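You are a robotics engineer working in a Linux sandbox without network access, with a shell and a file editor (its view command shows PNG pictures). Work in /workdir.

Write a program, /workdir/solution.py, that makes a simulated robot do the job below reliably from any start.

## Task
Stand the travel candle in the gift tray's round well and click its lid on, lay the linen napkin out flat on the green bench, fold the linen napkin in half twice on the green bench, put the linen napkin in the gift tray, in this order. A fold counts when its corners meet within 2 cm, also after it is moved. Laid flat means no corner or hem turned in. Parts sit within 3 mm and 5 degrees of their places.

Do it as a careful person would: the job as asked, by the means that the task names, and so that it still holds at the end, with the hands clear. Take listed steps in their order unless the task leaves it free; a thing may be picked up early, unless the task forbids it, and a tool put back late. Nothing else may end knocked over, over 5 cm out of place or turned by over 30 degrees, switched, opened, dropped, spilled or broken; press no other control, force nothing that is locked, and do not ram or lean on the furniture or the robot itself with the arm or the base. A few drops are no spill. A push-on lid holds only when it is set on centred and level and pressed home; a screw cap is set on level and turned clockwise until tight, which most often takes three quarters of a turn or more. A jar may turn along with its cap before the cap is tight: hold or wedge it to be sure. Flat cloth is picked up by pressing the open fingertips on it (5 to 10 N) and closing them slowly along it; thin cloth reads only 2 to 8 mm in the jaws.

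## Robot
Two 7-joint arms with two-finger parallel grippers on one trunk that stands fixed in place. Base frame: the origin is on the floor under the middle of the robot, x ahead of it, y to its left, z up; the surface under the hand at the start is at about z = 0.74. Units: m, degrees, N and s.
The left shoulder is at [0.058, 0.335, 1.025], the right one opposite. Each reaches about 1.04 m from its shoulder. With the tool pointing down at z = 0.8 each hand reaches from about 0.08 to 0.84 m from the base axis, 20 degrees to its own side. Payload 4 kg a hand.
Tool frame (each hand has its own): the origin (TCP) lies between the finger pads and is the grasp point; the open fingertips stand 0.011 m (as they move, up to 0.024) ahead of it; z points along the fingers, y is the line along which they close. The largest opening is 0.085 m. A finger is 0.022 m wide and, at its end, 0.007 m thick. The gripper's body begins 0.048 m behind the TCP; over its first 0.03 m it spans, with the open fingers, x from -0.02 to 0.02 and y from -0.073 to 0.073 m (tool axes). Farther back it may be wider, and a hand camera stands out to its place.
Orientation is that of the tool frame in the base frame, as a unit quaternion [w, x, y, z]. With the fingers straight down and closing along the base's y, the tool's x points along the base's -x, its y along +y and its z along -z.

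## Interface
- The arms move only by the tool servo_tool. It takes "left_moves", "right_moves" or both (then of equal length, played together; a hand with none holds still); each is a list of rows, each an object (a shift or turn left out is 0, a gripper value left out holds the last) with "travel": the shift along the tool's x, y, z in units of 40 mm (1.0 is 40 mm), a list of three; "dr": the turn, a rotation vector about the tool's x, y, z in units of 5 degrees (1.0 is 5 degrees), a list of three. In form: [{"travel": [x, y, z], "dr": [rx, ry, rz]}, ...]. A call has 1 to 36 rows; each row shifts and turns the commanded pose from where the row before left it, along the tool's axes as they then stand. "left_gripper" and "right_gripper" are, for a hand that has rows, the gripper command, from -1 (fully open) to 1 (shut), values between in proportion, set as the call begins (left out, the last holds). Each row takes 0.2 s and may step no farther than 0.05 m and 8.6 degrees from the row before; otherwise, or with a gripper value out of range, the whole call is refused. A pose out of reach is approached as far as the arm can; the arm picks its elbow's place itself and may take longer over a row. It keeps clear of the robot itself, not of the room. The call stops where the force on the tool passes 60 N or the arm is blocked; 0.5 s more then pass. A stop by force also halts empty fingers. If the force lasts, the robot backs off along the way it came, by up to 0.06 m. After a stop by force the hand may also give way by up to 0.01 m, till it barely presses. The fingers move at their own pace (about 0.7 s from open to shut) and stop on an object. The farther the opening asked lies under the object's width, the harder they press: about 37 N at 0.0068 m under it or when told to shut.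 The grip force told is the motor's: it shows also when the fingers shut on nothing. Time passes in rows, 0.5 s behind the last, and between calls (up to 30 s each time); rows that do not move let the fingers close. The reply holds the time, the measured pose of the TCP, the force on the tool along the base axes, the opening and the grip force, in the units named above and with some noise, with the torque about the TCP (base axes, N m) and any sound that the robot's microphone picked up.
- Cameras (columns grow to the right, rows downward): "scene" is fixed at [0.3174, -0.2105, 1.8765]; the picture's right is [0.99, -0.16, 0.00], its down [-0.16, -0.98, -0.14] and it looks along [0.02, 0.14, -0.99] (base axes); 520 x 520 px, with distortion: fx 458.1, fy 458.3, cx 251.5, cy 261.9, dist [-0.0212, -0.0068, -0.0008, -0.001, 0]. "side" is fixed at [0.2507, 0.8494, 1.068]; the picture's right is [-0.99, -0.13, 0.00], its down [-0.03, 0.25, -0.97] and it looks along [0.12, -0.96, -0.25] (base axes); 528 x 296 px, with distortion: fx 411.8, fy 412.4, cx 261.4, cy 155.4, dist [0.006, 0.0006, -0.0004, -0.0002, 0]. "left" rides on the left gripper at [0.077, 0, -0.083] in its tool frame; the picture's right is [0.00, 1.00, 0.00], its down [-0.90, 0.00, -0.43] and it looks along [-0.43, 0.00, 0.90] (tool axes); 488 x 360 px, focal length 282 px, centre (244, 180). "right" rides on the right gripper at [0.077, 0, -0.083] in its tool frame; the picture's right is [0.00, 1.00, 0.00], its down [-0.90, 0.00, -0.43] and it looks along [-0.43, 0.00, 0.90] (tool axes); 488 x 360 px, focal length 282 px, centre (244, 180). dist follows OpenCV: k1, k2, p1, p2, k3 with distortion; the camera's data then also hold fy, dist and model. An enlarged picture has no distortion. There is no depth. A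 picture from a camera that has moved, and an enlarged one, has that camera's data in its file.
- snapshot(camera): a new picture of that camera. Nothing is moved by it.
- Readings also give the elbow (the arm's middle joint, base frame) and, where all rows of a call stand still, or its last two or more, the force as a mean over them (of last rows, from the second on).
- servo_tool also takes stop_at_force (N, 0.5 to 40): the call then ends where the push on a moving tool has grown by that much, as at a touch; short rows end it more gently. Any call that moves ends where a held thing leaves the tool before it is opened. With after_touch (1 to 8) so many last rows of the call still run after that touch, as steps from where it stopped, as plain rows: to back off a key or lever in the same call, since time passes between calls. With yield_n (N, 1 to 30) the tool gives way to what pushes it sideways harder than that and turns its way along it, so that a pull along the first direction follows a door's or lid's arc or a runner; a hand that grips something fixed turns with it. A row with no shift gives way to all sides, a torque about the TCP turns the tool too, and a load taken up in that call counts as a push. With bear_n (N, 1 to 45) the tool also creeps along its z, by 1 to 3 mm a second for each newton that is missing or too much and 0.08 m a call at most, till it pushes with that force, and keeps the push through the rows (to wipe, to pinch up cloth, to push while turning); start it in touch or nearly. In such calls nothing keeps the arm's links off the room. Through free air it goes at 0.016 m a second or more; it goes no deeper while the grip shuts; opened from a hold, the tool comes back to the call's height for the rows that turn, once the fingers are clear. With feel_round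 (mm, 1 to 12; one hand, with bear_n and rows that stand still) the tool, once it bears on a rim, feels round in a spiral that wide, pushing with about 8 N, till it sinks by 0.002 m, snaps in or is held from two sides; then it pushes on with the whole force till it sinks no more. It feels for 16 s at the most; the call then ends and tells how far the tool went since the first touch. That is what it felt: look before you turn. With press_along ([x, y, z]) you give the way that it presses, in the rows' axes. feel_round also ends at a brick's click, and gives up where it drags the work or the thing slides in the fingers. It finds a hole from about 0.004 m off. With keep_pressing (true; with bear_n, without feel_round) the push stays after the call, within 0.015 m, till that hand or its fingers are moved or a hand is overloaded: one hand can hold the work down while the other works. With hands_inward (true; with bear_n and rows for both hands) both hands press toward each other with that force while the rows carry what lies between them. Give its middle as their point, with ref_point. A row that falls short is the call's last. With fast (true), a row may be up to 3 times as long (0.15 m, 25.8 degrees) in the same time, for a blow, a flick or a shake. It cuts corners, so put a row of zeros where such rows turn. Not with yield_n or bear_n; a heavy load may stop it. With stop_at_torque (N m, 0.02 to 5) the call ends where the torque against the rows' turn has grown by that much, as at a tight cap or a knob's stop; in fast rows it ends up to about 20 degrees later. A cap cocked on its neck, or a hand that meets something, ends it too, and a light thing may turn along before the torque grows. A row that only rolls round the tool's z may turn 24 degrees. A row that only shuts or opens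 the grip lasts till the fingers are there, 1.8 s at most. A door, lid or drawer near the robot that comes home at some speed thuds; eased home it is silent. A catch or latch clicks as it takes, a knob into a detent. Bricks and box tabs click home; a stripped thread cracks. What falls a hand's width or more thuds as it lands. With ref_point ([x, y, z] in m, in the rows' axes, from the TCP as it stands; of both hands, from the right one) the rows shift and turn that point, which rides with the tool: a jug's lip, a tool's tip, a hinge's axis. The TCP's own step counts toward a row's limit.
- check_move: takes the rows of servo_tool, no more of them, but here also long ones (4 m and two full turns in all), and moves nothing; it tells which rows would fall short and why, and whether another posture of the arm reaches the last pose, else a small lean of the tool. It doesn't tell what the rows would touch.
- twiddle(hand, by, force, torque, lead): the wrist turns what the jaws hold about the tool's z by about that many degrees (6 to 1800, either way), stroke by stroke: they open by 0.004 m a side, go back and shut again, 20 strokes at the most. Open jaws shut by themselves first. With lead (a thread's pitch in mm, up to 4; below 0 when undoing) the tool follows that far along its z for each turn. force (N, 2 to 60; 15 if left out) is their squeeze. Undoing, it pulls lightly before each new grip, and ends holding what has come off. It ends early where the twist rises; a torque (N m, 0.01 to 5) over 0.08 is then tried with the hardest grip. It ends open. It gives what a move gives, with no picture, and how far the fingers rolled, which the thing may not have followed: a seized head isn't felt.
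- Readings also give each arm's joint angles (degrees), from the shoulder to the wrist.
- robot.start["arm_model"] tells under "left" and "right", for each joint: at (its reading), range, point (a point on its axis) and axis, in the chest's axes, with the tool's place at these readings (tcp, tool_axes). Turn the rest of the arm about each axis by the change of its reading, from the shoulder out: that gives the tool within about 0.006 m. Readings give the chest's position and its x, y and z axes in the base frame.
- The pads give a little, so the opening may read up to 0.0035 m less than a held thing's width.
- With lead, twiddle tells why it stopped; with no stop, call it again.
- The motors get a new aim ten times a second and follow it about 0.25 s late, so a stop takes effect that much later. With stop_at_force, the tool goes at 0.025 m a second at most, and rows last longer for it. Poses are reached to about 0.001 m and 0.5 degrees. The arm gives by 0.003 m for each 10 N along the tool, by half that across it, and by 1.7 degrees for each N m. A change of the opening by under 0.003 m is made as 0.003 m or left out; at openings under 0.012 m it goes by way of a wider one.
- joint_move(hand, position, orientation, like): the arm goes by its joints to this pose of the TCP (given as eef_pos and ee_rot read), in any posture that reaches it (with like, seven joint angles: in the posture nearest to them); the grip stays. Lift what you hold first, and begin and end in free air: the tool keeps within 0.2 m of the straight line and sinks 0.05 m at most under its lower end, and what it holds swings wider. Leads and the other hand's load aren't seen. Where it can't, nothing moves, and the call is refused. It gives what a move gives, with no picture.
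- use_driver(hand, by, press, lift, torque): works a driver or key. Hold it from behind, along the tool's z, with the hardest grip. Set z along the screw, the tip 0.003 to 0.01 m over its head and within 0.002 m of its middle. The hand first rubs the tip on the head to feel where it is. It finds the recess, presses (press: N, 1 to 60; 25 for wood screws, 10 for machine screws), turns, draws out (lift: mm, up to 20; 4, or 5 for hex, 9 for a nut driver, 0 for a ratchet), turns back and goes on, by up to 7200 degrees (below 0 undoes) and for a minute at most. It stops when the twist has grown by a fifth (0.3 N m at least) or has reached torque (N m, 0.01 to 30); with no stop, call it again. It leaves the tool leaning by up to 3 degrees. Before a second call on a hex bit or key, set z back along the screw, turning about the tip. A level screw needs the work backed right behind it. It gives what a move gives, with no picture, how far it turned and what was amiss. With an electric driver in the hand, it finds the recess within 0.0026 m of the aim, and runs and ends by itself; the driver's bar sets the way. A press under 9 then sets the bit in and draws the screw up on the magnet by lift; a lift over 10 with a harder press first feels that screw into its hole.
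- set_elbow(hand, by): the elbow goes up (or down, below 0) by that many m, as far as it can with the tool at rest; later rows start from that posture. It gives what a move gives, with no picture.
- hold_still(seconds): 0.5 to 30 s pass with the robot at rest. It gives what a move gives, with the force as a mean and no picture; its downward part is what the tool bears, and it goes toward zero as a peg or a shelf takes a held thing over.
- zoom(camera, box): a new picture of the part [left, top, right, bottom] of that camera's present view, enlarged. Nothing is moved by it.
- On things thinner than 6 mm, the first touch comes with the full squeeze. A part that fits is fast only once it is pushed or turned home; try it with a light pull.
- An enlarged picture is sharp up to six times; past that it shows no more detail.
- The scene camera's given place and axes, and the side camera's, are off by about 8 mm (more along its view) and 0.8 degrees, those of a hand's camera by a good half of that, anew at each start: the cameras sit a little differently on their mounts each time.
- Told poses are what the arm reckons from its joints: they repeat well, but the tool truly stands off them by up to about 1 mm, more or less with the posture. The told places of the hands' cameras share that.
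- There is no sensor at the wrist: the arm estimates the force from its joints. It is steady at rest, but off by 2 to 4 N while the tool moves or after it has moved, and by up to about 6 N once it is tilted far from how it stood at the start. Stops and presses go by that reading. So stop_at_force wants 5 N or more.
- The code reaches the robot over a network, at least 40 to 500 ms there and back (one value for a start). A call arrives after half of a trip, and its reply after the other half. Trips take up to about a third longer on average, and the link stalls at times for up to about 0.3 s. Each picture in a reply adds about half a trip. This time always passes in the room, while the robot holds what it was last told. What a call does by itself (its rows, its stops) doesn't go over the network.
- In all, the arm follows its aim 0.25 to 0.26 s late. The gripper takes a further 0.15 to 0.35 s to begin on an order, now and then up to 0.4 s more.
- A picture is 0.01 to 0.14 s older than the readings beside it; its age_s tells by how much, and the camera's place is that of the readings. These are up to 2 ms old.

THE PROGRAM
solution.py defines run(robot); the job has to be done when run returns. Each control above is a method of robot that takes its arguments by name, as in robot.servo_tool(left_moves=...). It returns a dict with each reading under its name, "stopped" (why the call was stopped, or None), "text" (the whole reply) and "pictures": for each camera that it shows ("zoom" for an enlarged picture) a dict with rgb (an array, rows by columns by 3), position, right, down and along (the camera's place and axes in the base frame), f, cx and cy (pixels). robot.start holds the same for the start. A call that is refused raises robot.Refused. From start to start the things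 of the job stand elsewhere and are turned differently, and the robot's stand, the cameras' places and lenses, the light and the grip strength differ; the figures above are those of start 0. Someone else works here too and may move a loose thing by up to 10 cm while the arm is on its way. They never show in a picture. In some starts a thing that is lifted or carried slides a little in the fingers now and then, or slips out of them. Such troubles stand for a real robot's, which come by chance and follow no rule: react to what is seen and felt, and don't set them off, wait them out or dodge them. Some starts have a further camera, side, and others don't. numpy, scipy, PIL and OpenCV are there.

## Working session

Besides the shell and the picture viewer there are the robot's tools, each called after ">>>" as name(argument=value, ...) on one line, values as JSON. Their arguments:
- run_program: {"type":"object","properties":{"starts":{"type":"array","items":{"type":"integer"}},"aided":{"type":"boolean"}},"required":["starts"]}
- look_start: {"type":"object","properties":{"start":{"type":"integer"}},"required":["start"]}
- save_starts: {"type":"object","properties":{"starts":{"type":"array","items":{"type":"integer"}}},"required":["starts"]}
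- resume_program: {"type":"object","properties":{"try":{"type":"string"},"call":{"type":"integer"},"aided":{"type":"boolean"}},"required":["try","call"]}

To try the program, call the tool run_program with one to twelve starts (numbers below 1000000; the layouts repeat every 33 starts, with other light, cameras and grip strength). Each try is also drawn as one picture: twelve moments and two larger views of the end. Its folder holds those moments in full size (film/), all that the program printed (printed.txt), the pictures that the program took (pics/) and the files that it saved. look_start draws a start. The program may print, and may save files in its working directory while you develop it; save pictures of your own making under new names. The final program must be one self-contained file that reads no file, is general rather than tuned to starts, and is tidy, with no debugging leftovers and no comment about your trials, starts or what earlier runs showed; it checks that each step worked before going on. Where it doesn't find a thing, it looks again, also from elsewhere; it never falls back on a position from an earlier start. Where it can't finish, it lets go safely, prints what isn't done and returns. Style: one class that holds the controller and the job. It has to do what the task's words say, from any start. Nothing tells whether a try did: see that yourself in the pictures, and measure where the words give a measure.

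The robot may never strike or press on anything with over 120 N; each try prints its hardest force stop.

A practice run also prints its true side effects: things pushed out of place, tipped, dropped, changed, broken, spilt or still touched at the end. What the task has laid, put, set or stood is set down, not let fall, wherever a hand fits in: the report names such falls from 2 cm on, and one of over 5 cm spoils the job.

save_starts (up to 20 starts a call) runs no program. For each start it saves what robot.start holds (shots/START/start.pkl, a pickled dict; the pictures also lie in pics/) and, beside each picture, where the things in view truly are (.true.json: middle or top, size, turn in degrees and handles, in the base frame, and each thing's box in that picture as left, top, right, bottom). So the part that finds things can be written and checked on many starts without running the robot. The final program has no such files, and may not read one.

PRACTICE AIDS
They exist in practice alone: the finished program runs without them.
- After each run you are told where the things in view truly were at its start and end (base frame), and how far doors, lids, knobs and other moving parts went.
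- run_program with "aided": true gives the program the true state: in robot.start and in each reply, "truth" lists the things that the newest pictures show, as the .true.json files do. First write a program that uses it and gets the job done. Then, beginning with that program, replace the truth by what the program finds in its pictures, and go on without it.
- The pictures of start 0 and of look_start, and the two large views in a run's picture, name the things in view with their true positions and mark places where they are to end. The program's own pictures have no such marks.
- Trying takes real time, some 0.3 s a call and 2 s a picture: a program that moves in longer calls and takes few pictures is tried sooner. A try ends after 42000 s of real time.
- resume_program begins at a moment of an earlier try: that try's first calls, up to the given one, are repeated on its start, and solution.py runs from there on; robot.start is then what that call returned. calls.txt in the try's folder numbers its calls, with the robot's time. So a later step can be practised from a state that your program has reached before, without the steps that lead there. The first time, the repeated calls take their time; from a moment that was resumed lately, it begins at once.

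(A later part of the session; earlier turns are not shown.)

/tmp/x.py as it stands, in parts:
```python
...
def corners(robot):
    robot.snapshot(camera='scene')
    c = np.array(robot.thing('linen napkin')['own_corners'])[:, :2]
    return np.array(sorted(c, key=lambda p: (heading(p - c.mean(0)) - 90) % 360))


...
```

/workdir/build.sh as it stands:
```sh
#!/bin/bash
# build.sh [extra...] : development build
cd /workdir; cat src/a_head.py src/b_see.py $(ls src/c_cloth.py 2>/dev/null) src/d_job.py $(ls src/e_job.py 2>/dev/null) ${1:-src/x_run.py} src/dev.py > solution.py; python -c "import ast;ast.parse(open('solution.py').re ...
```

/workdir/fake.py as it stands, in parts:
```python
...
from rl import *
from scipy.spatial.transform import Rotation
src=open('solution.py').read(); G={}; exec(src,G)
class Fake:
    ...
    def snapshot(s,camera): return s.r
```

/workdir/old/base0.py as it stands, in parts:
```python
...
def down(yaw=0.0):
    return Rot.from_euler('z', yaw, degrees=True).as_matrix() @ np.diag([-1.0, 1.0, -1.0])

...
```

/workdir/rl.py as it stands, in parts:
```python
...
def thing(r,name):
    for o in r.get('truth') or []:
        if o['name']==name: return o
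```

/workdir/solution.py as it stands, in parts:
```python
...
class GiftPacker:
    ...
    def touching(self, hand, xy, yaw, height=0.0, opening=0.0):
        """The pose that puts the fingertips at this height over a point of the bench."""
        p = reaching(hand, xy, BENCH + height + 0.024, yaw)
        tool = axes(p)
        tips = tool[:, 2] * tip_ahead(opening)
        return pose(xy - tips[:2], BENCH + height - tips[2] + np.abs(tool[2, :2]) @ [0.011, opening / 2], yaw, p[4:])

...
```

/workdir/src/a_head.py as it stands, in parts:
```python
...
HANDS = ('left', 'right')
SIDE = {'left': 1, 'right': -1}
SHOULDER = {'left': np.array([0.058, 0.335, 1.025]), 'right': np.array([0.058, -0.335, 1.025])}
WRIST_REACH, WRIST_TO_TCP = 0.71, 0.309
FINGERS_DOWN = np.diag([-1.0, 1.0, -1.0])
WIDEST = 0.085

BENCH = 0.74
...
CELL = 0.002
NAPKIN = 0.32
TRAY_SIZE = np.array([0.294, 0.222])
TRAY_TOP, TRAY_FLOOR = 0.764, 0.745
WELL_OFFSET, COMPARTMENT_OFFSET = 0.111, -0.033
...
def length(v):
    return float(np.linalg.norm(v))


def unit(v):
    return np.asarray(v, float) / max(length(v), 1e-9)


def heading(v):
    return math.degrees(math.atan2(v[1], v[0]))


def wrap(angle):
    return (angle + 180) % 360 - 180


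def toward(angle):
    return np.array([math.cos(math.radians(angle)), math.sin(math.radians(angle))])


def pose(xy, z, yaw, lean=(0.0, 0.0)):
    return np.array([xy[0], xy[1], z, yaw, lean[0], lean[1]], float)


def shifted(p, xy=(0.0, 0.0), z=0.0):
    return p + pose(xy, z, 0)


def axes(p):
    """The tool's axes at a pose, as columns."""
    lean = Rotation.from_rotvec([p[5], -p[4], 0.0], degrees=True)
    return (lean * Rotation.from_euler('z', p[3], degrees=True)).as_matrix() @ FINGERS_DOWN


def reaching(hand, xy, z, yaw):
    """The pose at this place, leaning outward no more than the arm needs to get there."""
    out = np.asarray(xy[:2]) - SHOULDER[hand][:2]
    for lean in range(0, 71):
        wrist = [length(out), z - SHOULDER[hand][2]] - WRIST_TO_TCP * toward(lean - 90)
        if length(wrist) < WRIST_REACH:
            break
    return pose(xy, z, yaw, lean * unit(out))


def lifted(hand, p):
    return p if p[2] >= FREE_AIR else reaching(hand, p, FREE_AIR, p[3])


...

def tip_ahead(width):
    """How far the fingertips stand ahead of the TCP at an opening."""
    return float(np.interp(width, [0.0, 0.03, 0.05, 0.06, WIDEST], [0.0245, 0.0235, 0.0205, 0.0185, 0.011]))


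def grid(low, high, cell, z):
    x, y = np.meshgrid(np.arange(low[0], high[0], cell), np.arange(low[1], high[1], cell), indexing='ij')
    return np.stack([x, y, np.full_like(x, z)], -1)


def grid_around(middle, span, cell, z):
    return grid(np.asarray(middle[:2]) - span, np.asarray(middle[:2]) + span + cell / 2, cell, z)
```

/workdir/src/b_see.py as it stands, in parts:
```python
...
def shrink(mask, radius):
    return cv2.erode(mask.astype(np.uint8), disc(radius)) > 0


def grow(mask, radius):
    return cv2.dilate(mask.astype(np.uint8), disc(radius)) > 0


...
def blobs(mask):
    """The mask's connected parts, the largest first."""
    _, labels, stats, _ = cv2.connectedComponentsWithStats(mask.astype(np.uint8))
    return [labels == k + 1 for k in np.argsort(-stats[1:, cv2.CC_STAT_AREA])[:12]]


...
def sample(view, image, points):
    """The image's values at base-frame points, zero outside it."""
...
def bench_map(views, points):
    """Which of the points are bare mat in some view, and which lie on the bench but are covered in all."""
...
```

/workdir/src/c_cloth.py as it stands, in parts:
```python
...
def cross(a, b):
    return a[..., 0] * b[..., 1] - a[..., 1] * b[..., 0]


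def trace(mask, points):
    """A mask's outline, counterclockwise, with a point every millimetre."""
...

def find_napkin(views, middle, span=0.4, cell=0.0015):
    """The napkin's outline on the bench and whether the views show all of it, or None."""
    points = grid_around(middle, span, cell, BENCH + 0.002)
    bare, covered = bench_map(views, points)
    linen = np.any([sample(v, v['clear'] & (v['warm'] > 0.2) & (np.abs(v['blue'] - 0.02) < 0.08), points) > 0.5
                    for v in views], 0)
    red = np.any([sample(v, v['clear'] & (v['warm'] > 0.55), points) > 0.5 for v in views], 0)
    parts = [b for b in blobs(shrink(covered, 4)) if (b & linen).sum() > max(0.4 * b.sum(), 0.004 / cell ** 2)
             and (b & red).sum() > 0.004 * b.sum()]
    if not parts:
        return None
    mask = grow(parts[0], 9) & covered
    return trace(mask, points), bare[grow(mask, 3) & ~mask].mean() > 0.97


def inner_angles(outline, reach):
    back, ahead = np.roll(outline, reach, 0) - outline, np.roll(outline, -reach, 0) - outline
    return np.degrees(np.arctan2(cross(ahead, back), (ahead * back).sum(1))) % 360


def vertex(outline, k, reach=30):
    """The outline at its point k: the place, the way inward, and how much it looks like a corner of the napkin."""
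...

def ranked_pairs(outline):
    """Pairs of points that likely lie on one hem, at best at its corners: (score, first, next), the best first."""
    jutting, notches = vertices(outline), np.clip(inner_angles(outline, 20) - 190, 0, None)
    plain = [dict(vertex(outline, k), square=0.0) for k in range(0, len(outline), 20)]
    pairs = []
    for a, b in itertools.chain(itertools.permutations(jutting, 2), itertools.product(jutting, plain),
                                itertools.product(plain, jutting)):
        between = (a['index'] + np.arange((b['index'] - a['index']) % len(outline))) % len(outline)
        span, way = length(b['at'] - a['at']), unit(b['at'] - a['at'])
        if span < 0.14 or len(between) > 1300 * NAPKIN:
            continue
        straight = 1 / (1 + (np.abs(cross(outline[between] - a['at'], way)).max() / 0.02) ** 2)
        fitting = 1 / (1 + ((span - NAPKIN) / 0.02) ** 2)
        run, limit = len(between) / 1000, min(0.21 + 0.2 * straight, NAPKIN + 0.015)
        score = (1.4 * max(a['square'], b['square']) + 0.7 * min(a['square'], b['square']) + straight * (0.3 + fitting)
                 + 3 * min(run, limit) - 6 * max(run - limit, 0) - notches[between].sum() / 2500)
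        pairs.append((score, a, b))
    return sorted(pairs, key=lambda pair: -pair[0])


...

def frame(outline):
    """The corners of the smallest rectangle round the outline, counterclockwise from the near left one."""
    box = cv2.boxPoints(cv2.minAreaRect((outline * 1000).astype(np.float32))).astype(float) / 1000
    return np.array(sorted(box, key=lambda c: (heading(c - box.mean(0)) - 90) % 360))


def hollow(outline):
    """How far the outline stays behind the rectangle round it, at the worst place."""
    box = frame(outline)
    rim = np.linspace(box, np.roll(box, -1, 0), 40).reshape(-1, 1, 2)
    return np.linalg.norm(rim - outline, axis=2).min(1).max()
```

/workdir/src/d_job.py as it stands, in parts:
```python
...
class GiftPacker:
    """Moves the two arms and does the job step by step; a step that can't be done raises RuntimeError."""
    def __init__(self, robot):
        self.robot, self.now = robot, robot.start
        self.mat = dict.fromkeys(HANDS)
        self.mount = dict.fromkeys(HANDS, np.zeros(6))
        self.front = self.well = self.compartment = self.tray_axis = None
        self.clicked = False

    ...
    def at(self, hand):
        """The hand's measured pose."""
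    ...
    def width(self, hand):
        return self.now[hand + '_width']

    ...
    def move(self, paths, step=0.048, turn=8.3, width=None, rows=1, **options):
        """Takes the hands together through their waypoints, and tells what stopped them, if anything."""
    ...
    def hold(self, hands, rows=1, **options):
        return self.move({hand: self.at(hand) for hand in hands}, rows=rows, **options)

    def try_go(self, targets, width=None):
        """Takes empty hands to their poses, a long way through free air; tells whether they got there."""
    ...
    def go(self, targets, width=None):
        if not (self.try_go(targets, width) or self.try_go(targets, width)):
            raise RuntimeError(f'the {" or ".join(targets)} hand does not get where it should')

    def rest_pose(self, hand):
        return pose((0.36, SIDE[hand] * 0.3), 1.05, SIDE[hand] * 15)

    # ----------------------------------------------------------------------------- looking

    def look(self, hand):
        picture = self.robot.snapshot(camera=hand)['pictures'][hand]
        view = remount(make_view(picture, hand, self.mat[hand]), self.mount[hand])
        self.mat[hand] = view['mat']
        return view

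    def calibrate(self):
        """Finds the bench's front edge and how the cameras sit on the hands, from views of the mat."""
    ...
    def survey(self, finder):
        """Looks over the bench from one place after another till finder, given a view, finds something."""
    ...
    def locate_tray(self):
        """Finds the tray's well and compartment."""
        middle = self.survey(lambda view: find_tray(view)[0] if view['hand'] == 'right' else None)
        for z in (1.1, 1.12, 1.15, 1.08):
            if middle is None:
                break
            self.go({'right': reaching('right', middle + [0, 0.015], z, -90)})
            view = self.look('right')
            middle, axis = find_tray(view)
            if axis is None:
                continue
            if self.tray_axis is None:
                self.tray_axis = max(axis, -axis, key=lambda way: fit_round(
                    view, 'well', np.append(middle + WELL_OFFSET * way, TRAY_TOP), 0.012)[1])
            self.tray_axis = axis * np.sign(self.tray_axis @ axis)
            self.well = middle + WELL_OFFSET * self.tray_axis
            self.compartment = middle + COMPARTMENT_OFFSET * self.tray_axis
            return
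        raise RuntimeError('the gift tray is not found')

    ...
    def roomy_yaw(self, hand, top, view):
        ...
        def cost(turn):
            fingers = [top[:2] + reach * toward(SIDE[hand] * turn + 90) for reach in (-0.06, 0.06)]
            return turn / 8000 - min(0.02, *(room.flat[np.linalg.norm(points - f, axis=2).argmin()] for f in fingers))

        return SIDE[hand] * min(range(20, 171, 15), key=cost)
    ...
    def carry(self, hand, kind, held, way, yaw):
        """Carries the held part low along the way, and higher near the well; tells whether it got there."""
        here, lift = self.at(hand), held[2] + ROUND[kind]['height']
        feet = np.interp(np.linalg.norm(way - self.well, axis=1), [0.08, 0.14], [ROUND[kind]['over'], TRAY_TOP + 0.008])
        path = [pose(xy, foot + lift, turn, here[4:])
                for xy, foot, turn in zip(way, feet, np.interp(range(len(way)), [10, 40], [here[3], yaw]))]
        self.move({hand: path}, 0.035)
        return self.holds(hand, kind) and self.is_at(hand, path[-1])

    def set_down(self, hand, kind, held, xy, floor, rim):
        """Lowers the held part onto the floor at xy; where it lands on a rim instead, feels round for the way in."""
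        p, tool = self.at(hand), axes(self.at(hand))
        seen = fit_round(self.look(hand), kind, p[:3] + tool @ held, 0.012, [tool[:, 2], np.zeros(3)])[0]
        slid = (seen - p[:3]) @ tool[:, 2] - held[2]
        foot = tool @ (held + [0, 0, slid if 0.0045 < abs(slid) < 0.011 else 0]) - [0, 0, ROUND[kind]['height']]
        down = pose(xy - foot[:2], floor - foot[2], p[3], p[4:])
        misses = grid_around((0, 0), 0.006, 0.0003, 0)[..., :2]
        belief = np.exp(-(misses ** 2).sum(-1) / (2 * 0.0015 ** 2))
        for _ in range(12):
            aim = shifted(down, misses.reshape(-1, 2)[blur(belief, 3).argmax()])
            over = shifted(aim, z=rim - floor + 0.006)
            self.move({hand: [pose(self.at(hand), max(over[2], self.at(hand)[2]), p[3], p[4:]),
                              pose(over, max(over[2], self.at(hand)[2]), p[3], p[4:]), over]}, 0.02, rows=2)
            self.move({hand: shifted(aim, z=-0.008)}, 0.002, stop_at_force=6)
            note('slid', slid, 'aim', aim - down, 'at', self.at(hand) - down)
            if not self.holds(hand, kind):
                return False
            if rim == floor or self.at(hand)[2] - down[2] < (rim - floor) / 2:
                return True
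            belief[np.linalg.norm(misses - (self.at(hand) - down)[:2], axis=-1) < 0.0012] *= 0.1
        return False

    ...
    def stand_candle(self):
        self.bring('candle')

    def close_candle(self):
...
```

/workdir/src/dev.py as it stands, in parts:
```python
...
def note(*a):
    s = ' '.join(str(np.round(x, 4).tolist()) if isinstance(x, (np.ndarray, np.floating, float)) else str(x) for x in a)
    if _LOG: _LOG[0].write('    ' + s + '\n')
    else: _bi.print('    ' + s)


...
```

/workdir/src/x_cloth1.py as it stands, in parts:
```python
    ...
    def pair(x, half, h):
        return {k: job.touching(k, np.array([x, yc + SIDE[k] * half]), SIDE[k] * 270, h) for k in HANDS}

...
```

View /workdir/v/m.png

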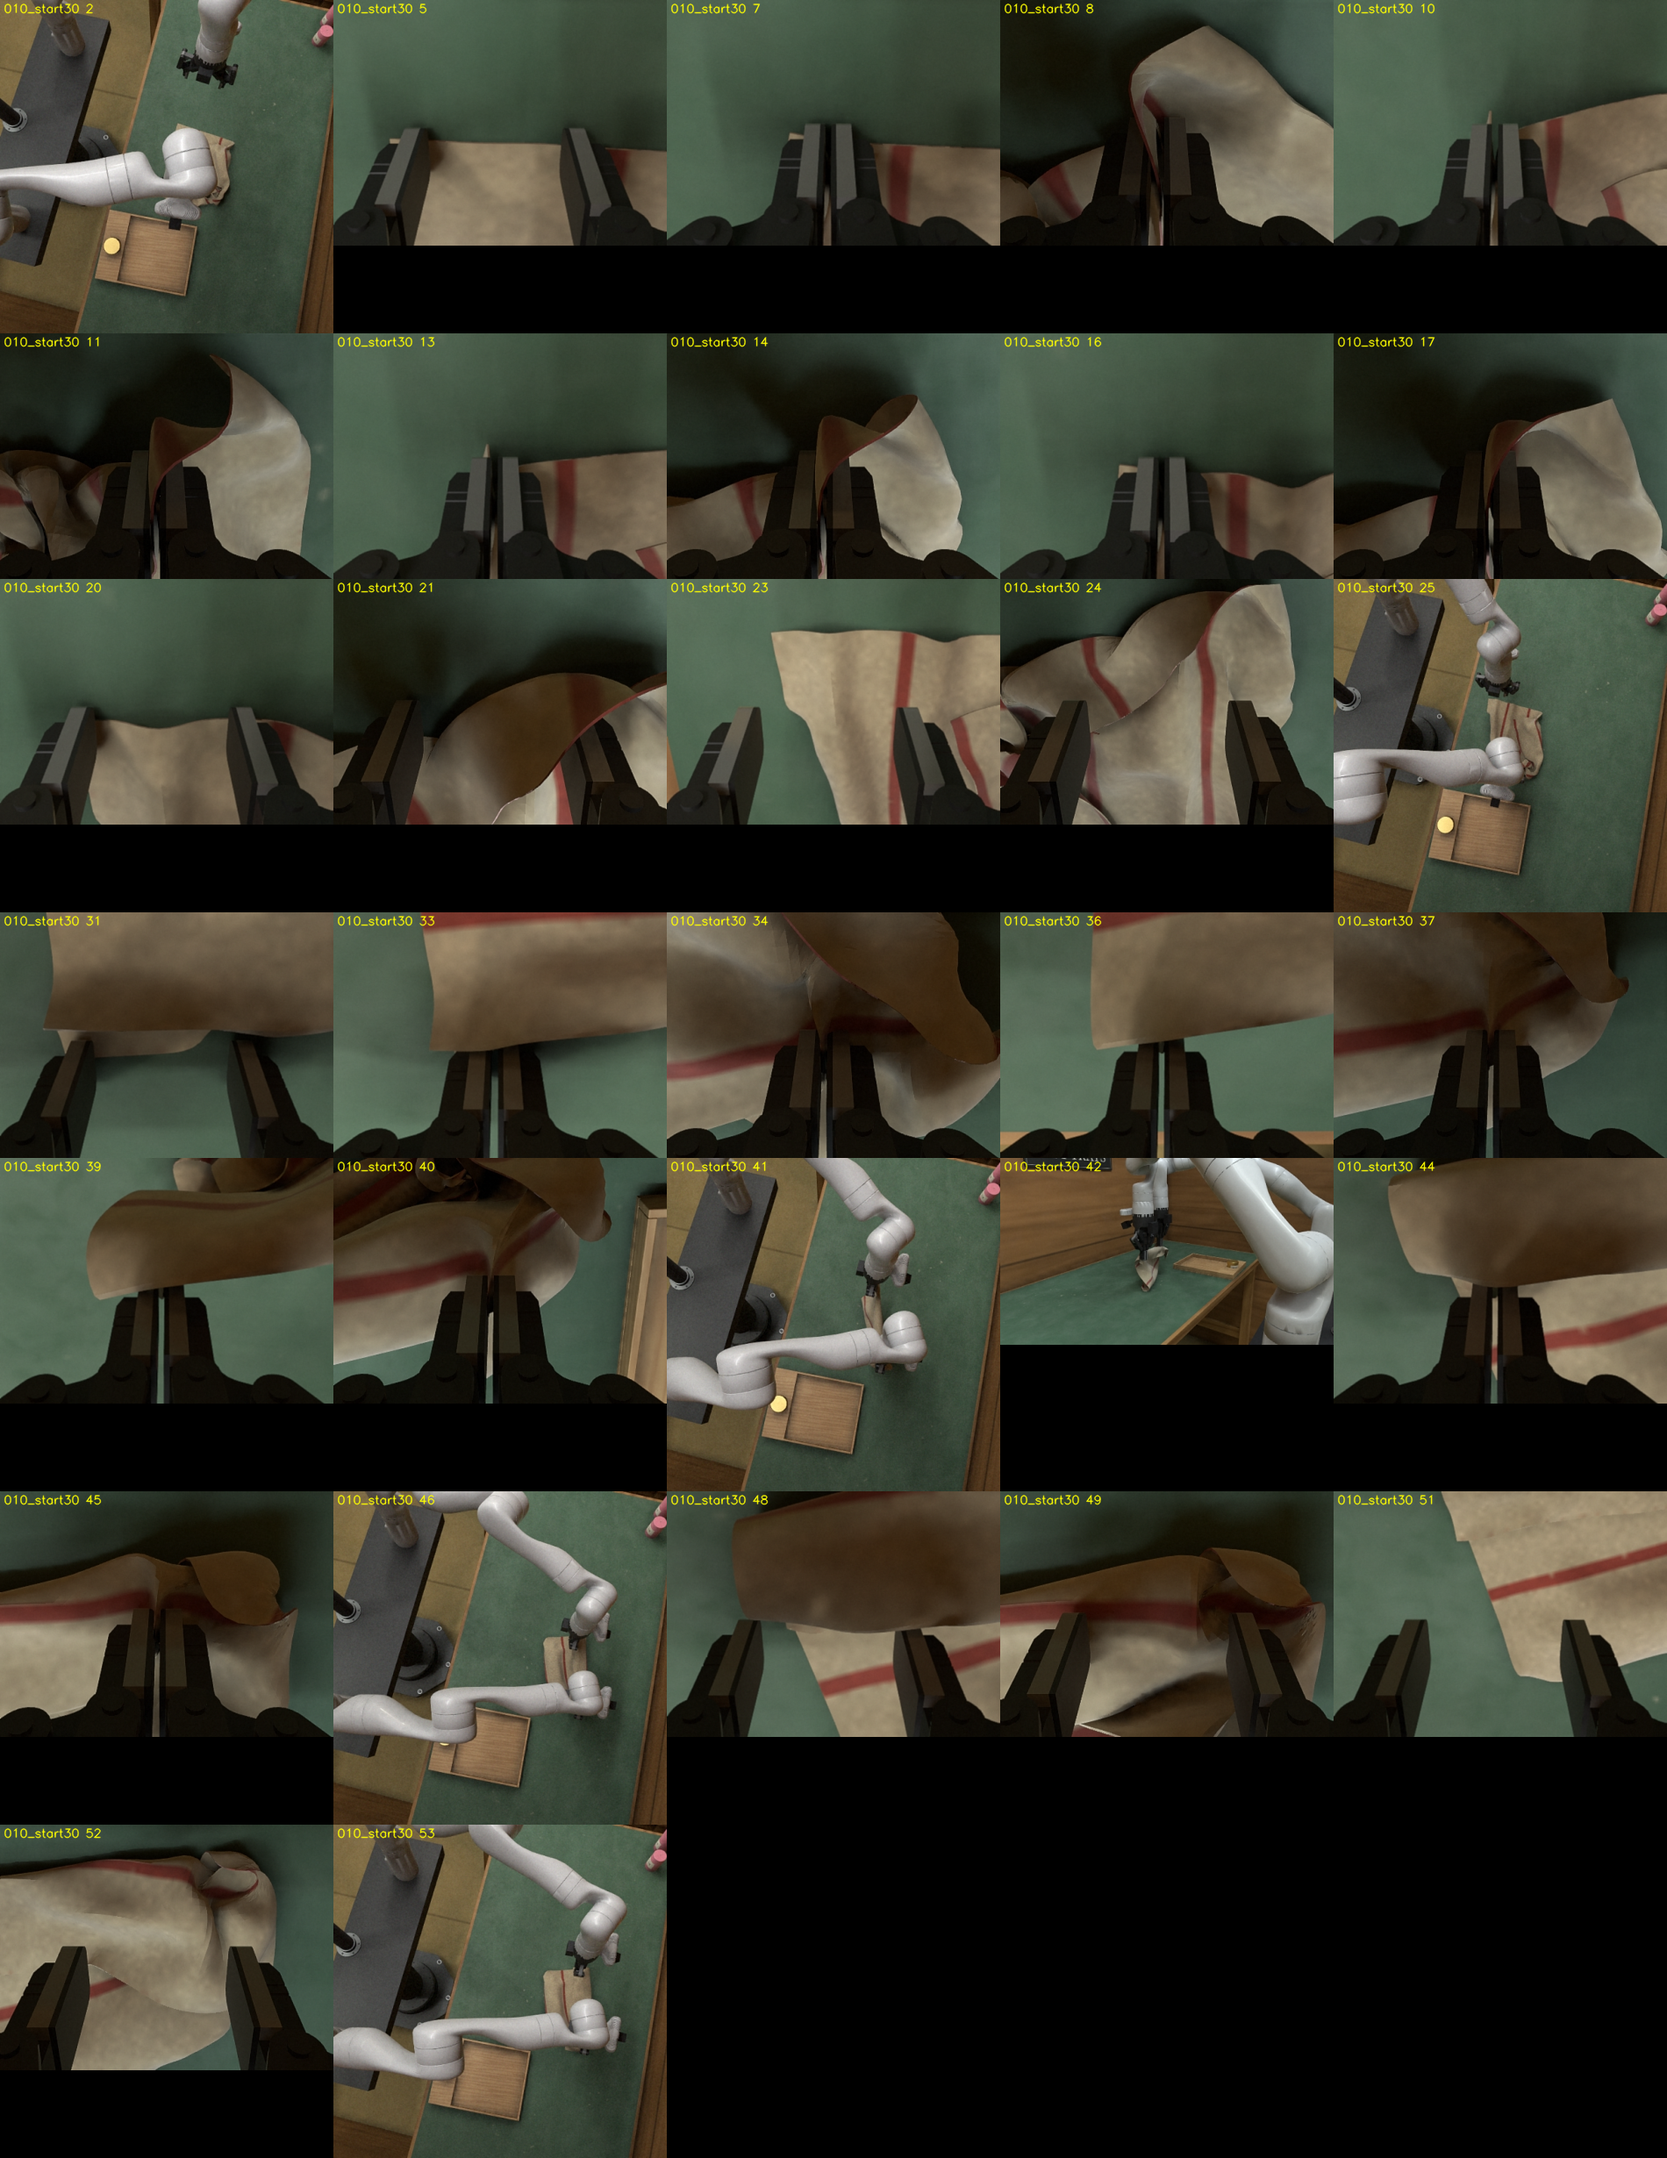

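```bash
cd /workdir; cp -r src old/src009; python - <<'E'
import re
s=open('src/a_head.py').read()
s=s.replace("from scipy.spatial.transform import Rotation","from scipy.spatial import cKDTree\nfrom scipy.spatial.transform import Rotation")
s=s.replace("WRIST_REACH, WRIST_TO_TCP = 0.71, 0.309\n","""UPPER_ARM, FOREARM, WRIST_TO_TCP = 0.421, 0.314, 0.309
WRIST_NEAREST, WRIST_FARTHEST = 0.25, 0.71
""")
s=s.replace("WIDEST = 0.085\n","""WIDEST, PINCH = 0.085, 0.046
# Balls that cover fingers, knuckles, camera and wrist: x, y, z in the tool's axes, and the radius.
HAND_BALLS = np.array([[0, 0.025, 0, 0.02], [0, -0.025, 0, 0.02], [0, 0.047, -0.06, 0.025], [0, -0.047, -0.06, 0.025],
                       [0.08, 0.035, -0.1, 0.028], [0.08, -0.035, -0.1, 0.028], [0, 0, -0.11, 0.045],
                       [0, 0, -0.17, 0.047], [0, 0, -0.24, 0.05], [0, 0, -WRIST_TO_TCP, 0.062]])
""")
s=s.replace("NAPKIN = 0.32\n","NAPKIN_SIDE = (0.28, 0.35)\n")
a=s.index("def reaching"); b=s.index("def lifted")
s=s[:a]+'''def reaching(hand, xy, z, yaw, way=None, lean=(0.0, 0.0)):
    """The pose at this place, leaning (outward, or along the way) no more than the arm needs to get there."""
    out = np.append(xy[:2], z) - SHOULDER[hand]
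    steps = np.array(sorted(range(-20, 71), key=abs))[:, None]
    leans = lean + steps * (unit(out[:2]) if way is None else math.copysign(1, way @ out[:2]) * way)
    tilt = np.radians(np.linalg.norm(leans, axis=1, keepdims=True))
    fingers = np.hstack([np.radians(leans) * np.sinc(tilt / np.pi), -np.cos(tilt)])
    wrist = np.linalg.norm(out - WRIST_TO_TCP * fingers, axis=1)
    fits = (wrist > WRIST_NEAREST) & (wrist < WRIST_FARTHEST)
    return pose(xy, z, yaw, leans[fits.argmax() if fits.any() else -1])


'''+s[b:]
s=s.replace('''def tip_ahead(width):''','''def arm_balls(hand, p):
    """Balls that cover the hand and the forearm at a pose, with the elbow up."""
    centres = p[:3] + HAND_BALLS[:, :3] @ axes(p).T
    arm = centres[-1] - SHOULDER[hand]
    along = (length(arm) ** 2 + UPPER_ARM ** 2 - FOREARM ** 2) / (2 * length(arm))
    up = unit([0, 0, 1] - unit(arm)[2] * unit(arm)) * math.sqrt(max(UPPER_ARM ** 2 - along ** 2, 0))
    forearm = np.linspace(SHOULDER[hand] + along * unit(arm) + up, centres[-1], 4, endpoint=False)
    return np.column_stack([np.vstack([centres, forearm]), np.append(HAND_BALLS[:, 3], [0.06] * 4)])


def gap(balls, others):
    return (np.linalg.norm(balls[:, None, :3] - others[:, :3], axis=2) - balls[:, 3:] - others[:, 3]).min()


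def tip_ahead(width):''')
s=s.replace('''def pose(xy''','''def turned(v, angle):
    return length(v) * toward(heading(v) + angle)


def pose(xy''')
s=s.replace('''def grid(low''','''def touching(hand, xy, yaw, height=0.0, lean=(0.0, 0.0)):
    """The pose that puts the shut fingertips at this height over a point of the bench."""
    p = reaching(hand, xy, BENCH + height + tip_ahead(0), yaw, lean=lean)
    tips = axes(p)[:, 2] * tip_ahead(0)
    return pose(xy - tips[:2], BENCH + height - tips[2] + 0.011 * abs(axes(p)[2, 0]), yaw, p[4:])


def pinching(hand, xy, yaw, opening, lean=(0.0, 0.0)):
    """The pose from which both open fingertips, level with each other, come down round a point of the bench."""
    p = reaching(hand, xy, BENCH + tip_ahead(opening), yaw, toward(yaw), lean)
    tool = axes(p)
    tips = tool[:, 2] * (tip_ahead(opening) + 0.006) - 0.011 * np.clip(tool[2, 0] / 0.08, -1, 1) * tool[:, 0]
    return pose(xy - tips[:2], BENCH - tips[2], yaw, p[4:])


def grid(low''')
open('src/a_head.py','w').write(s)

s=open('src/d_job.py').read()
s=s.replace("""            return turn / 8000 - min(0.02, *(room.flat[np.linalg.norm(points - f, axis=2).argmin()] for f in fingers))
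""","""            free = min(0.02, *(room.flat[np.linalg.norm(points - f, axis=2).argmin()] for f in fingers))
            uneven = abs(axes(reaching(hand, top, BENCH + 0.025, SIDE[hand] * turn))[2, 1])
            return turn / 8000 + uneven / 2 - free
""")
s=s.replace("path = [pose(xy, foot + lift, turn, here[4:])\n","path = [pose(xy, foot + lift, turn, turned(here[4:], turn - here[3]))\n")
s=s.replace("""        self.front = self.well = self.compartment = self.tray_axis = None
""","""        self.front = self.well = self.tray = self.tray_axis = self.napkin = self.laid = None
""")
s=s.replace("""            self.well = middle + WELL_OFFSET * self.tray_axis
            self.compartment = middle + COMPARTMENT_OFFSET * self.tray_axis
""","""            self.tray, self.well = middle, middle + WELL_OFFSET * self.tray_axis
""")
s=s.replace("""    def rest_pose(self, hand):
        return pose((0.36, SIDE[hand] * 0.3), 1.05, SIDE[hand] * 15)

""","")
s=s.replace("            note('slid', slid, 'aim', aim - down, 'at', self.at(hand) - down)\n","")
open('src/d_job.py','w').write(s)

s=open('src/c_cloth.py').read()
a=s.index("def find_napkin"); b=s.index("def inner_angles")
s=s[:a]+'''def find_napkin(views, points, free):
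    """The napkin on the free points: its outline, where that is red, and whether all of it shows; or None."""
    bare, covered = bench_map(views, points)
    cell, covered = points[1, 0, 0] - points[0, 0, 0], covered & free
    linen = np.any([sample(v, v['clear'] & (v['warm'] > 0.2) & (np.abs(v['blue'] - 0.02) < 0.08), points) > 0.5
                    for v in views], 0)
    red = np.any([sample(v, v['clear'] & (v['warm'] > 0.55), points) > 0.5 for v in views], 0)
    parts = [b for b in blobs(shrink(covered, 4)) if (b & linen).sum() > max(0.4 * b.sum(), 0.004 / cell ** 2)
             and (b & red).sum() > 0.004 * b.sum()]
    if not parts:
        return None
    mask = grow(parts[0], 9) & covered
    outline = trace(mask, points)
    return {'outline': outline, 'red': cKDTree(points[red & mask][:, :2]).query(outline)[0] < 0.006,
            'whole': bare[grow(mask, 3) & ~mask].mean() > 0.97}


'''+s[b:]
a=s.index("def ranked_pairs"); b=s.index("def frame")
s=s[:a]+'''def ranked_pairs(napkin, trailing):
    """Pairs of points that likely lie on one hem, at best at its corners: (score, first, next), the best first.

    trailing tells for each point of the outline how far it lies behind the edge that was last held: what hung
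    lowest is a true corner or hem, while the held edge may be a mere fold.
    """
    outline = napkin['outline']
    jutting, notches = vertices(outline), np.clip(inner_angles(outline, 20) - 190, 0, None)
    plain = [dict(vertex(outline, k), square=0.0) for k in range(0, len(outline), 25)]
    pairs = []
    for a, b in itertools.chain(itertools.permutations(jutting, 2), itertools.product(jutting, plain),
                                itertools.product(plain, jutting)):
        between = (a['index'] + np.arange((b['index'] - a['index']) % len(outline))) % len(outline)
        span, way, run = length(b['at'] - a['at']), unit(b['at'] - a['at']), len(between) / 1000
        if span < 0.17 or run > 0.45:
            continue
        straight = 1 / (1 + (np.abs(cross(outline[between] - a['at'], way)).max() / 0.02) ** 2)
        fitting = 1 / (1 + ((span - np.clip(span, 0.3, 0.34)) / 0.015) ** 2)
        limit = min(0.21 + 0.2 * straight, NAPKIN_SIDE[1])
        behind = np.clip(trailing[[a['index'], b['index']]], 0, 0.25)
        score = (1.4 * max(a['square'], b['square']) + 0.7 * min(a['square'], b['square']) + straight * (0.3 + fitting)
                 + 3 * min(run, limit) - 6 * max(run - limit, 0) - notches[between].sum() / 2500
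                 + 0.8 * napkin['red'][between].mean() + 5 * behind.max() + 2 * behind.min())
        pairs.append((score, a, b))
    return sorted(pairs, key=lambda pair: -pair[0])


def inside(outline, points):
    """How far each point lies inside the outline."""
    distance, k = cKDTree(outline).query(points)
    along = np.roll(outline, -3, 0) - np.roll(outline, 3, 0)
    return distance * np.sign(cross(along[k], points - outline[k]))


def pinch_spot(outline, point, closing, opening):
    """The place nearest to a point at which both fingertips stand on the cloth, and how far off that is."""
    spots = grid_around(point, 0.06, CELL, 0)[..., :2].reshape(-1, 2)
    margin = np.minimum(*(inside(outline, spots + s * (opening / 2 + 0.0035) * closing) for s in (1, -1)))
    off = np.linalg.norm(spots - point, axis=1) + 5 * np.clip(0.007 - margin, 0, None)
    return spots[off.argmin()], off.min()


'''+s[b:]
s=s.replace('''def hollow(''','''def sides(box):
    """The rectangle's short and long side."""
    return np.sort(np.linalg.norm(box[:2] - box[1:3], axis=1))


def hollow(''')
open('src/c_cloth.py','w').write(s)
E
cat > src/e_job.py <<'E'

    # ------------------------------------------------------------------- handling the cloth

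    def tips(self, hand):
        """The middle of the fingertips, with its height counted from the bench."""
        p = self.at(hand)
        return p[:3] + axes(p)[:, 2] * tip_ahead(self.width(hand)) - [0, 0, BENCH]

    def has_cloth(self, hand):
        return 0.0005 < self.width(hand) < 0.02

    def park(self, hand):
        self.go({hand: pose((0.36, SIDE[hand] * 0.42), 1.0, SIDE[hand] * 200)})

    def off_tray(self, points):
        """How far points of the bench lie from the tray."""
        local = (points[..., :2] - self.tray) @ np.array([self.tray_axis, turned(self.tray_axis, 90)]).T
        return (np.abs(local) - TRAY_SIZE / 2).max(-1)

    def workplace(self):
        """The middle of the place for the spread napkin: beside the tray, where both hands reach."""
        return np.array([max(self.front + 0.2, 0.525), max(self.tray[1] + TRAY_SIZE[1] / 2 + 0.225, 0.0)])

    def see_napkin(self):
        """The napkin on the bench, seen from two sides."""
        def find(views, middle, span, cell):
            points = grid_around(middle, span, cell, BENCH + 0.002)
            return find_napkin(views, points, self.off_tray(points) > 0.012)

        for _ in range(5):
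            middle = self.napkin
            both = {h: reaching(h, middle + [0, SIDE[h] * 0.15], 1.06, SIDE[h] * 265) for h in HANDS}
            if length(middle - SHOULDER['right'][:2]) < 0.78 and middle[1] < 0.22 and self.try_go(both, WIDEST):
                views = [self.look(hand) for hand in HANDS]
            else:
                views = []
                self.park('right')
                for aside in (0.1, -0.1):
                    self.go({'left': reaching('left', middle + [-0.03, aside], 1.07, 180, lean=(10, 0))}, WIDEST)
                    views.append(self.look('left'))
            note('SEE')
            found = find(views, middle, 0.4, 0.0015) or self.survey(lambda view: find([view], view['at'], 0.6, CELL))
            if found is None:
                break
            self.napkin = frame(found['outline']).mean(0)
            if length(self.napkin - middle) < (0.15 if found['whole'] else 0.03):
                return found
        raise RuntimeError('the napkin is not found')

    def pinch(self, grips, opening=PINCH, force=8):
        """Pinches up the cloth from each hand's pose, and tells whether every hand has it; else lets it go."""
        if self.try_go({hand: shifted(p, z=0.04) for hand, p in grips.items()}, opening):
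            self.move({hand: shifted(p, z=0.006) for hand, p in grips.items()}, 0.02)
            self.move(grips, 0.006)
            self.hold(grips, 6, bear_n=force)
            self.hold(grips, 2, bear_n=force, width=0)
            if all(self.has_cloth(hand) for hand in grips):
                return True
        note('EMPTY')
        self.release(grips, opening)
        return False

    def release(self, hands, opening=PINCH):
        self.hold(hands, width=opening)
        self.move({hand: lifted(hand, self.at(hand)) for hand in hands})

    def stance(self, hands):
        """How the cloth is held: x, y and height of the middle between the hands, the heading of the line from
        the right hand to the left (a single hand's yaw), and half their distance."""
        first, last = self.tips(hands[0]), self.tips(hands[-1])
        angle = 90 + wrap(heading(first - last) - 90) if len(hands) > 1 else self.at(hands[0])[3]
        return np.array([*(first + last) / 2, angle, length((first - last)[:2]) / 2])

    def sweep(self, hands, stances, step=0.03, **options):
        """Takes the hands that hold the cloth through the stances, and tells whether they all still have it."""
        stances = [self.stance(hands), *map(np.array, stances)]
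        steps = np.vstack([np.linspace(a, b, 7)[1:] for a, b in zip(stances, stances[1:])])
        paths = {}
        for hand in hands:
            side, yaw = SIDE[hand], self.at(hand)[3]
            yaws = side * np.clip(side * (yaw + steps[:, 3] - stances[0][3]), min(side * yaw, 50), max(side * yaw, 290))
            splays = np.interp(steps[:, 4], [0.065, 0.1], [7, 0]) * (len(hands) - 1)
            paths[hand] = [touching(hand, s[:2] + side * s[4] * toward(s[3]), yaw, s[2], -side * splay * toward(s[3]))
                           for s, yaw, splay in zip(steps, yaws, splays)]
        self.move(paths, step, **options)
        return all(self.has_cloth(hand) for hand in hands)

    # ------------------------------------------------------------------ spreading the napkin

    def pinches(self, hand, outline, point, angle, opening):
        """The ways to pinch near a point of the outline, as (cost, pose); angle is the yaw that suits best."""
        ways = []
        for turn in np.arange(0, 180, 22.5):
            spot, off = pinch_spot(outline, point, toward(angle + turn + 90), opening)
            for yaw in angle + turn + np.arange(-540, 361, 180):
                p = pinching(hand, spot, yaw, opening)
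                later = SIDE[hand] * (yaw + 90 - angle)
                if 30 < SIDE[hand] * yaw < 295 and length(p[4:]) < 45 and self.off_tray(spot) > opening / 2 + 0.02:
                    ways.append((off + 0.025 * abs(math.sin(math.radians(turn))) + length(p[4:]) / 2500
                                 + max(abs(later - 170) - 120, 0) / 2000, p))
        return ways

    def choose_grips(self, napkin, opening, missed):
        """The poses for the next pinch, and the two corners if it takes a whole hem; the near one if turned."""
        outline = napkin['outline']
        trailing = np.zeros(len(outline)) if self.laid is None else (outline[:, 0] * self.laid).max() - outline[:, 0] * self.laid
        pairs = [(score - 0.5 * sum(length(v['at'] - m) < 0.06 for v in (a, b) for m in missed), a, b)
                 for score, a, b in ranked_pairs(napkin, trailing)]
        pairs = sorted(pairs, key=lambda pair: -pair[0])[:10]
        best, choice = pairs[0][0] - 2.2 if pairs else 0, None
        for score, a, b in pairs:
            for ends in ((a, b), (b, a)):
                angle = 90 + wrap(heading(ends[0]['at'] - ends[1]['at']) - 90)
                merit = score - (abs(angle - 90) / 170) ** 2
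                if abs(angle - 90) > 105 or merit - 0.7 < best:
                    continue
                ways = [[(cost, p, arm_balls(h, p)) for cost, p in self.pinches(h, outline, v['at'], angle, opening)]
                        for h, v in zip(HANDS, ends)]
                for (cost, p, balls), (other_cost, q, others) in itertools.product(*ways):
                    worth = merit - 10 * (cost + other_cost)
                    if worth > best and length((p - q)[:2]) > 0.145 and gap(balls, others) > 0.012:
                        hem = min(a['square'], b['square']) > 0.3 and length(a['at'] - b['at']) > 0.26
                        best, choice = worth, ({'left': p, 'right': q}, (-1 if ends[0] is a else 1) if hem else 0)
        note('CHOICE', pairs[0][0] if pairs else 0, best, choice and choice[1])
        if choice:
            return choice
        single = [(cost - 0.05 * v['square'] + 0.05 * sum(length(v['at'] - m) < 0.06 for m in missed), hand, p)
                  for v in vertices(outline) for hand in HANDS
                  for cost, p in self.pinches(hand, outline, v['at'], 90, opening)]
        if not single:
            raise RuntimeError('the napkin lies out of reach')
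        _, hand, p = min(single, key=lambda way: way[0])
        return {hand: p}, 0

    def trail_out(self, hands, hem):
        """Lifts the pinched napkin, stretches it between the hands and lays it down by drawing it along x.

        hem is the way (+1 or -1) in which a held hem lies from the rest of the napkin, and 0 for any other hold.
        """
        (x, y), now = self.workplace(), self.stance(hands)
        angle, half = 90 if len(hands) > 1 else now[3], max(now[4] - 0.006, 0)
        height = 0.33 if hem else 0.42
        near = max(x - 0.26, 0.28)
        if not self.sweep(hands, [(*now[:2], 0.16, now[3], half), (x + 0.04 if hem < 0 else near, y, height, angle, half)], 0.04):
            return False
        if len(hands) > 1:
            now = self.stance(hands)
            if not self.sweep(hands, [(*now[:4], 0.24)], 0.002 if hem else 0.003, stop_at_force=5):
                return False
            half = self.stance(hands)[4] - 0.003
            note('half', half)
        y += max(half - 0.165, 0)
        way = -1 if hem < 0 and 0.125 < half < 0.175 else 1
        neat = hem and 0.125 < half < 0.175
        end = x + 0.12 * way if neat else x + (0.2 if len(hands) > 1 else 0.25)
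        start = end + 0.39 if way < 0 else near
        if abs(self.stance(hands)[0] - start) > 0.02 and not self.sweep(hands, [(start, y, height + 0.01, angle, half)], 0.035):
            return False
        if not self.sweep(hands, [(end - 0.02 * way, y, 0.03, angle, half), (end + 0.01 * way, y, 0.02, angle, half)]):
            return False
        truth(self)
        self.sweep(hands, [(end, y, 0.002 if neat else 0.012, angle, half)], 0.006)
        if neat:
            self.hold(hands, 4, bear_n=6)
            self.move({h: shifted(self.at(h), (0.018 * way, 0)) for h in hands}, rows=4, bear_n=6, width=PINCH)
        self.release(hands)
        self.napkin, self.laid = np.array([x, y]), way
        return True

    def spread_napkin(self):
        """Works the napkin open till it lies as a square, and gives that square's corners."""
        missed = []
        for _ in range(25):
            napkin = self.see_napkin()
            box = frame(napkin['outline'])
            short, long = sides(box)
            note('STATE', short, long, hollow(napkin['outline']))
            if NAPKIN_SIDE[0] < short and long < short + 0.011 and hollow(napkin['outline']) < 0.016:
                return box
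            if self.now['time_s'] > LIMIT:
                break
            opening = PINCH + 0.008 * min(len(missed), 2)
            grips, hem = self.choose_grips(napkin, opening, missed)
            for hand in set(HANDS) - set(grips):
                self.park(hand)
            if not self.pinch(grips, opening):
                missed += [p[:2] for p in grips.values()][-1:] if len(grips) == 1 else [p[:2] for p in grips.values()]
                continue
            missed, hands = [], list(grips)
            while hands and not self.trail_out(hands, hem if len(hands) > 1 else 0):
                note('LOST')
                for hand in [h for h in hands if not self.has_cloth(h)]:
                    hands.remove(hand)
                    self.release([hand])
                    self.park(hand)
        raise RuntimeError('the napkin does not come to lie flat')

    # --------------------------------------------------------------- folding and packing it

    def lay_down(self, hands, end, way, angle, drop, floor):
        """Lifts what the hands hold till it hangs free, and lays it down along the way, with the hands at end."""
        now = self.stance(hands)
        half, height, start = max(now[4] - 0.002, 0), drop + floor + 0.015, end - 1.3 * drop * way
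        up = self.sweep(hands, [(*now[:2], height, now[3], half)], 0.025)
        truth(self, hands)
        return (up and self.sweep(hands, [(*start, height, angle, half)], 0.025) and self.hold(hands, 3) is None
                and self.sweep(hands, [(*(end - 0.015 * way), floor + 0.012, angle, half), (*end, floor, angle, half)], 0.02))

    def yaw_for(self, hand, angle, turn):
        """The yaw, angle or its opposite, that leaves the wrist room for a turn."""
        return min(angle + np.arange(-540, 541, 180), key=lambda yaw: abs(SIDE[hand] * (yaw + turn / 2) - 170))

    def fold(self, ends, angle, way, size, floor, force=8):
        """Pinches the napkin at the ends of its middle line, so that both halves hang together, and lays it down."""
        across = heading(ends[0] - ends[1])
        close = length(ends[0] - ends[1]) < 0.22
        grips = {}
        for hand, end in zip(HANDS, ends):
            inward = -SIDE[hand] * toward(across)
            yaw = across + (180 if hand == 'left' else -360) if close else self.yaw_for(hand, across, angle - across)
            grips[hand] = pinching(hand, end + (0.008 if close else 0.012) * inward, yaw, PINCH, 7 * close * inward)
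        if not self.pinch(grips, force=force):
            return False
        self.napkin = self.workplace() + [0.015, 0]
        done = self.lay_down(HANDS, self.napkin + (size / 4 - 0.022) * way, way, angle, size / 2, floor)
        truth(self, HANDS)
        self.release(HANDS)
        return done
E
cat > src/x_cloth4.py <<'E'


LIMIT = 620


def truth(job, hands=()):
    if len(hands):
        job.look(hands[-1])
    else:
        job.robot.snapshot(camera='scene')


def gaps(robot):
    t = robot.thing('linen napkin')
    if not t: return None
    c = np.array(t['own_corners'])
    return np.round([length(c[i] - c[j]) for i, j in itertools.combinations(range(4), 2)], 3), t['lies_open'], t['top_z']


def run(robot):
    job = GiftPacker(robot)
    job.calibrate()
    note('mount', job.mount, 'front', job.front)
    job.locate_tray()
    job.stand_candle()
    job.close_candle()
    robot.parts = False
    seed = int(robot.start['left_eef_pos'][0] * 1e4 + robot.start['right_eef_pos'][1] * 1e4)
    two, along = seed % 3 != 0, seed // 3 % 2 == 0
    note('VARIANT two', two, 'along', along, 'tray', job.tray, job.tray_axis)
    job.napkin = job.workplace() + [0.1, 0.3]

    def state(tag):
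        outline = job.see_napkin()['outline']
        note(tag, sides(frame(outline)), hollow(outline), gaps(robot))
        return frame(outline)

    while True:
        box = job.spread_napkin()
        size = sides(box).mean()
        note('FLAT', size, gaps(robot))
        job.laid = None
        job.fold([box[[0, 3]].mean(0), box[[1, 2]].mean(0)], 25 if two else 90, toward(-65) if two else toward(0), size, 0.004)
        box = state('FOLD1')
        if not (abs(sides(box)[0] - size / 2) < 0.025 and abs(sides(box)[1] - size) < 0.03):
            continue
        k = int(length(box[0] - box[1]) < length(box[1] - box[2]))
        ends = sorted([box[[k, k + 1]].mean(0), box[[k + 2, (k + 3) % 4]].mean(0)], key=lambda p: -p[1])
        if two:
            way = toward(0)
            job.fold(ends, 90, way, size, 0.008)
        else:
            job.park('left')
            way = toward(-90)
            yaw = job.yaw_for('right', heading(ends[0] - ends[1]), 0)
            if job.pinch({'right': pinching('right', box.mean(0), yaw, PINCH)}):
                job.napkin = job.workplace()
                job.lay_down(['right'], job.napkin + (size / 4 - 0.022) * way, way, -180, size / 2, 0.008)
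                truth(job, ['right'])
                job.release(['right'])
        box = state('FOLD2')
        if np.abs(sides(box) - size / 2).max() < 0.035:
            break
    edges = (box + np.roll(box, 1, 0)) / 2
    edge = edges[np.argmax(edges @ way)]
    out = unit(edge - box.mean(0))
    job.park('left')
    lay = turned(job.tray_axis, 90)
    lay = lay if lay[1] < 0 else -lay
    turn = wrap(heading(lay) - heading(out))
    yaw = job.yaw_for('right', heading(out) + (0 if along else 90), turn)
    inset = 0.012 if along else 0.037
    if not job.pinch({'right': pinching('right', edge - inset * out, yaw, PINCH)}):
        return
    middle = job.tray + COMPARTMENT_OFFSET * job.tray_axis
    end = middle + (size / 4 - inset - (0 if along else 0.008)) * lay
    now = job.stance(['right'])
    job.sweep(['right'], [(*now[:2], 0.2, now[3], 0)], 0.025)
    truth(job, ['right']); robot.snapshot(camera='scene')
    if 'side' in robot.start['pictures']: robot.snapshot(camera='side')
    job.sweep(['right'], [(*(end - 0.21 * lay), 0.2, yaw + turn, 0)], 0.025)
    job.hold(['right'], 3)
    job.sweep(['right'], [(*end, 0.03, yaw + turn, 0)], 0.02)
    job.sweep(['right'], [(*(end - (0 if along else 0.008) * lay), 0.014, yaw + turn, 0)], 0.006)
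    job.hold(['right'], 4, bear_n=5)
    job.hold(['right'], 3, bear_n=5, width=PINCH)
    job.release(['right'])
    job.go({'right': reaching('right', middle - [0.03, 0], 1.0, -180, lean=(10, 0))}, WIDEST)
    job.look('right')
    note('DONE', gaps(robot))
E
./build.sh src/x_cloth4.py; cat fake.py | head -70; cat /tmp/h.py
```

```text
# dry run: replays a recorded run's pictures with a perfect robot, to catch coding errors
import sys,pickle,numpy as np
from rl import *
from scipy.spatial.transform import Rotation
src=open('solution.py').read(); G={}; exec(src,G)
class Fake:
    Refused=type('Refused',(Exception,),{})
    def __init__(s,start): s.start=start; s.r=dict(start); s.r['pictures']={}; s.r['stopped']=None; s.r['text']=''
    def _fix(s,h):
        p=np.array(s.r[h+'_eef_pos']); q=s.r[h+'_ee_rot']; R=Rotation.from_quat(q[1:]+q[:1]).as_matrix()
        sd=G['SIDE'][h]; yaw=G['heading'](-R[:2,0]); az=G['heading'](p-G['SHOULDER'][h])
        s.r[h+'_joint angles']=[0]*6+[G['wrap'](sd*(az-yaw)+180)]
    def servo_tool(s,**k):
        s.r=dict(s.r)
        for h in ('left','right'):
            if h+'_moves' in k:
                p=np.array(s.r[h+'_eef_pos']); q=s.r[h+'_ee_rot']; R=Rotation.from_quat(q[1:]+q[:1])
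                rows=k[h+'_moves']; assert len(rows)<=36
                for m in rows[:len(rows)//3+1 if 'stop_at_force' in k else 99]:
                    assert np.linalg.norm(m['travel'])*.04<=.05*(3 if k.get('fast') else 1) and np.linalg.norm(m['dr'])*5<=8.6*(3 if k.get('fast') else 1),m
                    p=p+R.apply(np.array(m['travel'])*.04); R=R*Rotation.from_rotvec(np.array(m['dr'])*5,degrees=True)
                x,y,z,w=R.as_quat(); s.r[h+'_eef_pos']=p.tolist(); s.r[h+'_ee_rot']=[w,x,y,z]; s._fix(h)
                if h+'_gripper' in k: s.r[h+'_width']=max(0.002,(1-k[h+'_gripper'])/2*.085)
        return s.r
    def joint_move(s,hand,position,orientation,like):
        s.r=dict(s.r); s.r[hand+'_eef_pos']=position; s.r[hand+'_ee_rot']=list(orientation); s._fix(hand); return s.r
    def snapshot(s,camera): return s.r
import sys; sys.path.insert(0,'/workdir')
from cv import *
from st import groups
from fake import G,Fake,load
J=G['GiftPacker']
def outl(run,i):
    C=load(run); g=groups(run,C)[i]; v=views_of(run,C,g); return find_napkin(v,np.array(thing(C[g[0]][2],'linen napkin')['centre'][:2]))[0]
def rect(c,a,b):
    pts=grid_around(c,.3,.0015,0); return trace((abs(pts[...,0]-c[0])<a/2)&(abs(pts[...,1]-c[1])<b/2),pts)
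seq=[outl('008_start28',0),outl('008_start4',0),outl('008_start2',3),outl('008_start2',-2),outl('008_start2',-1),rect((.55,0),.32,.32),rect((.6,0),.16,.32),rect((.6,-.08),.16,.16)]
def cal(s): s.front=0.3; s.well=np.array([.4,-.4]); s.compartment=np.array([.53,-.4])
J.calibrate=cal
for n in ('locate_tray','stand_candle','close_candle'): setattr(J,n,lambda s:None)
J.see_napkin=lambda s,m:seq.pop(0); J.look=lambda s,h:None
G['_run'](Fake(load('008_start2')[0][2]))
```

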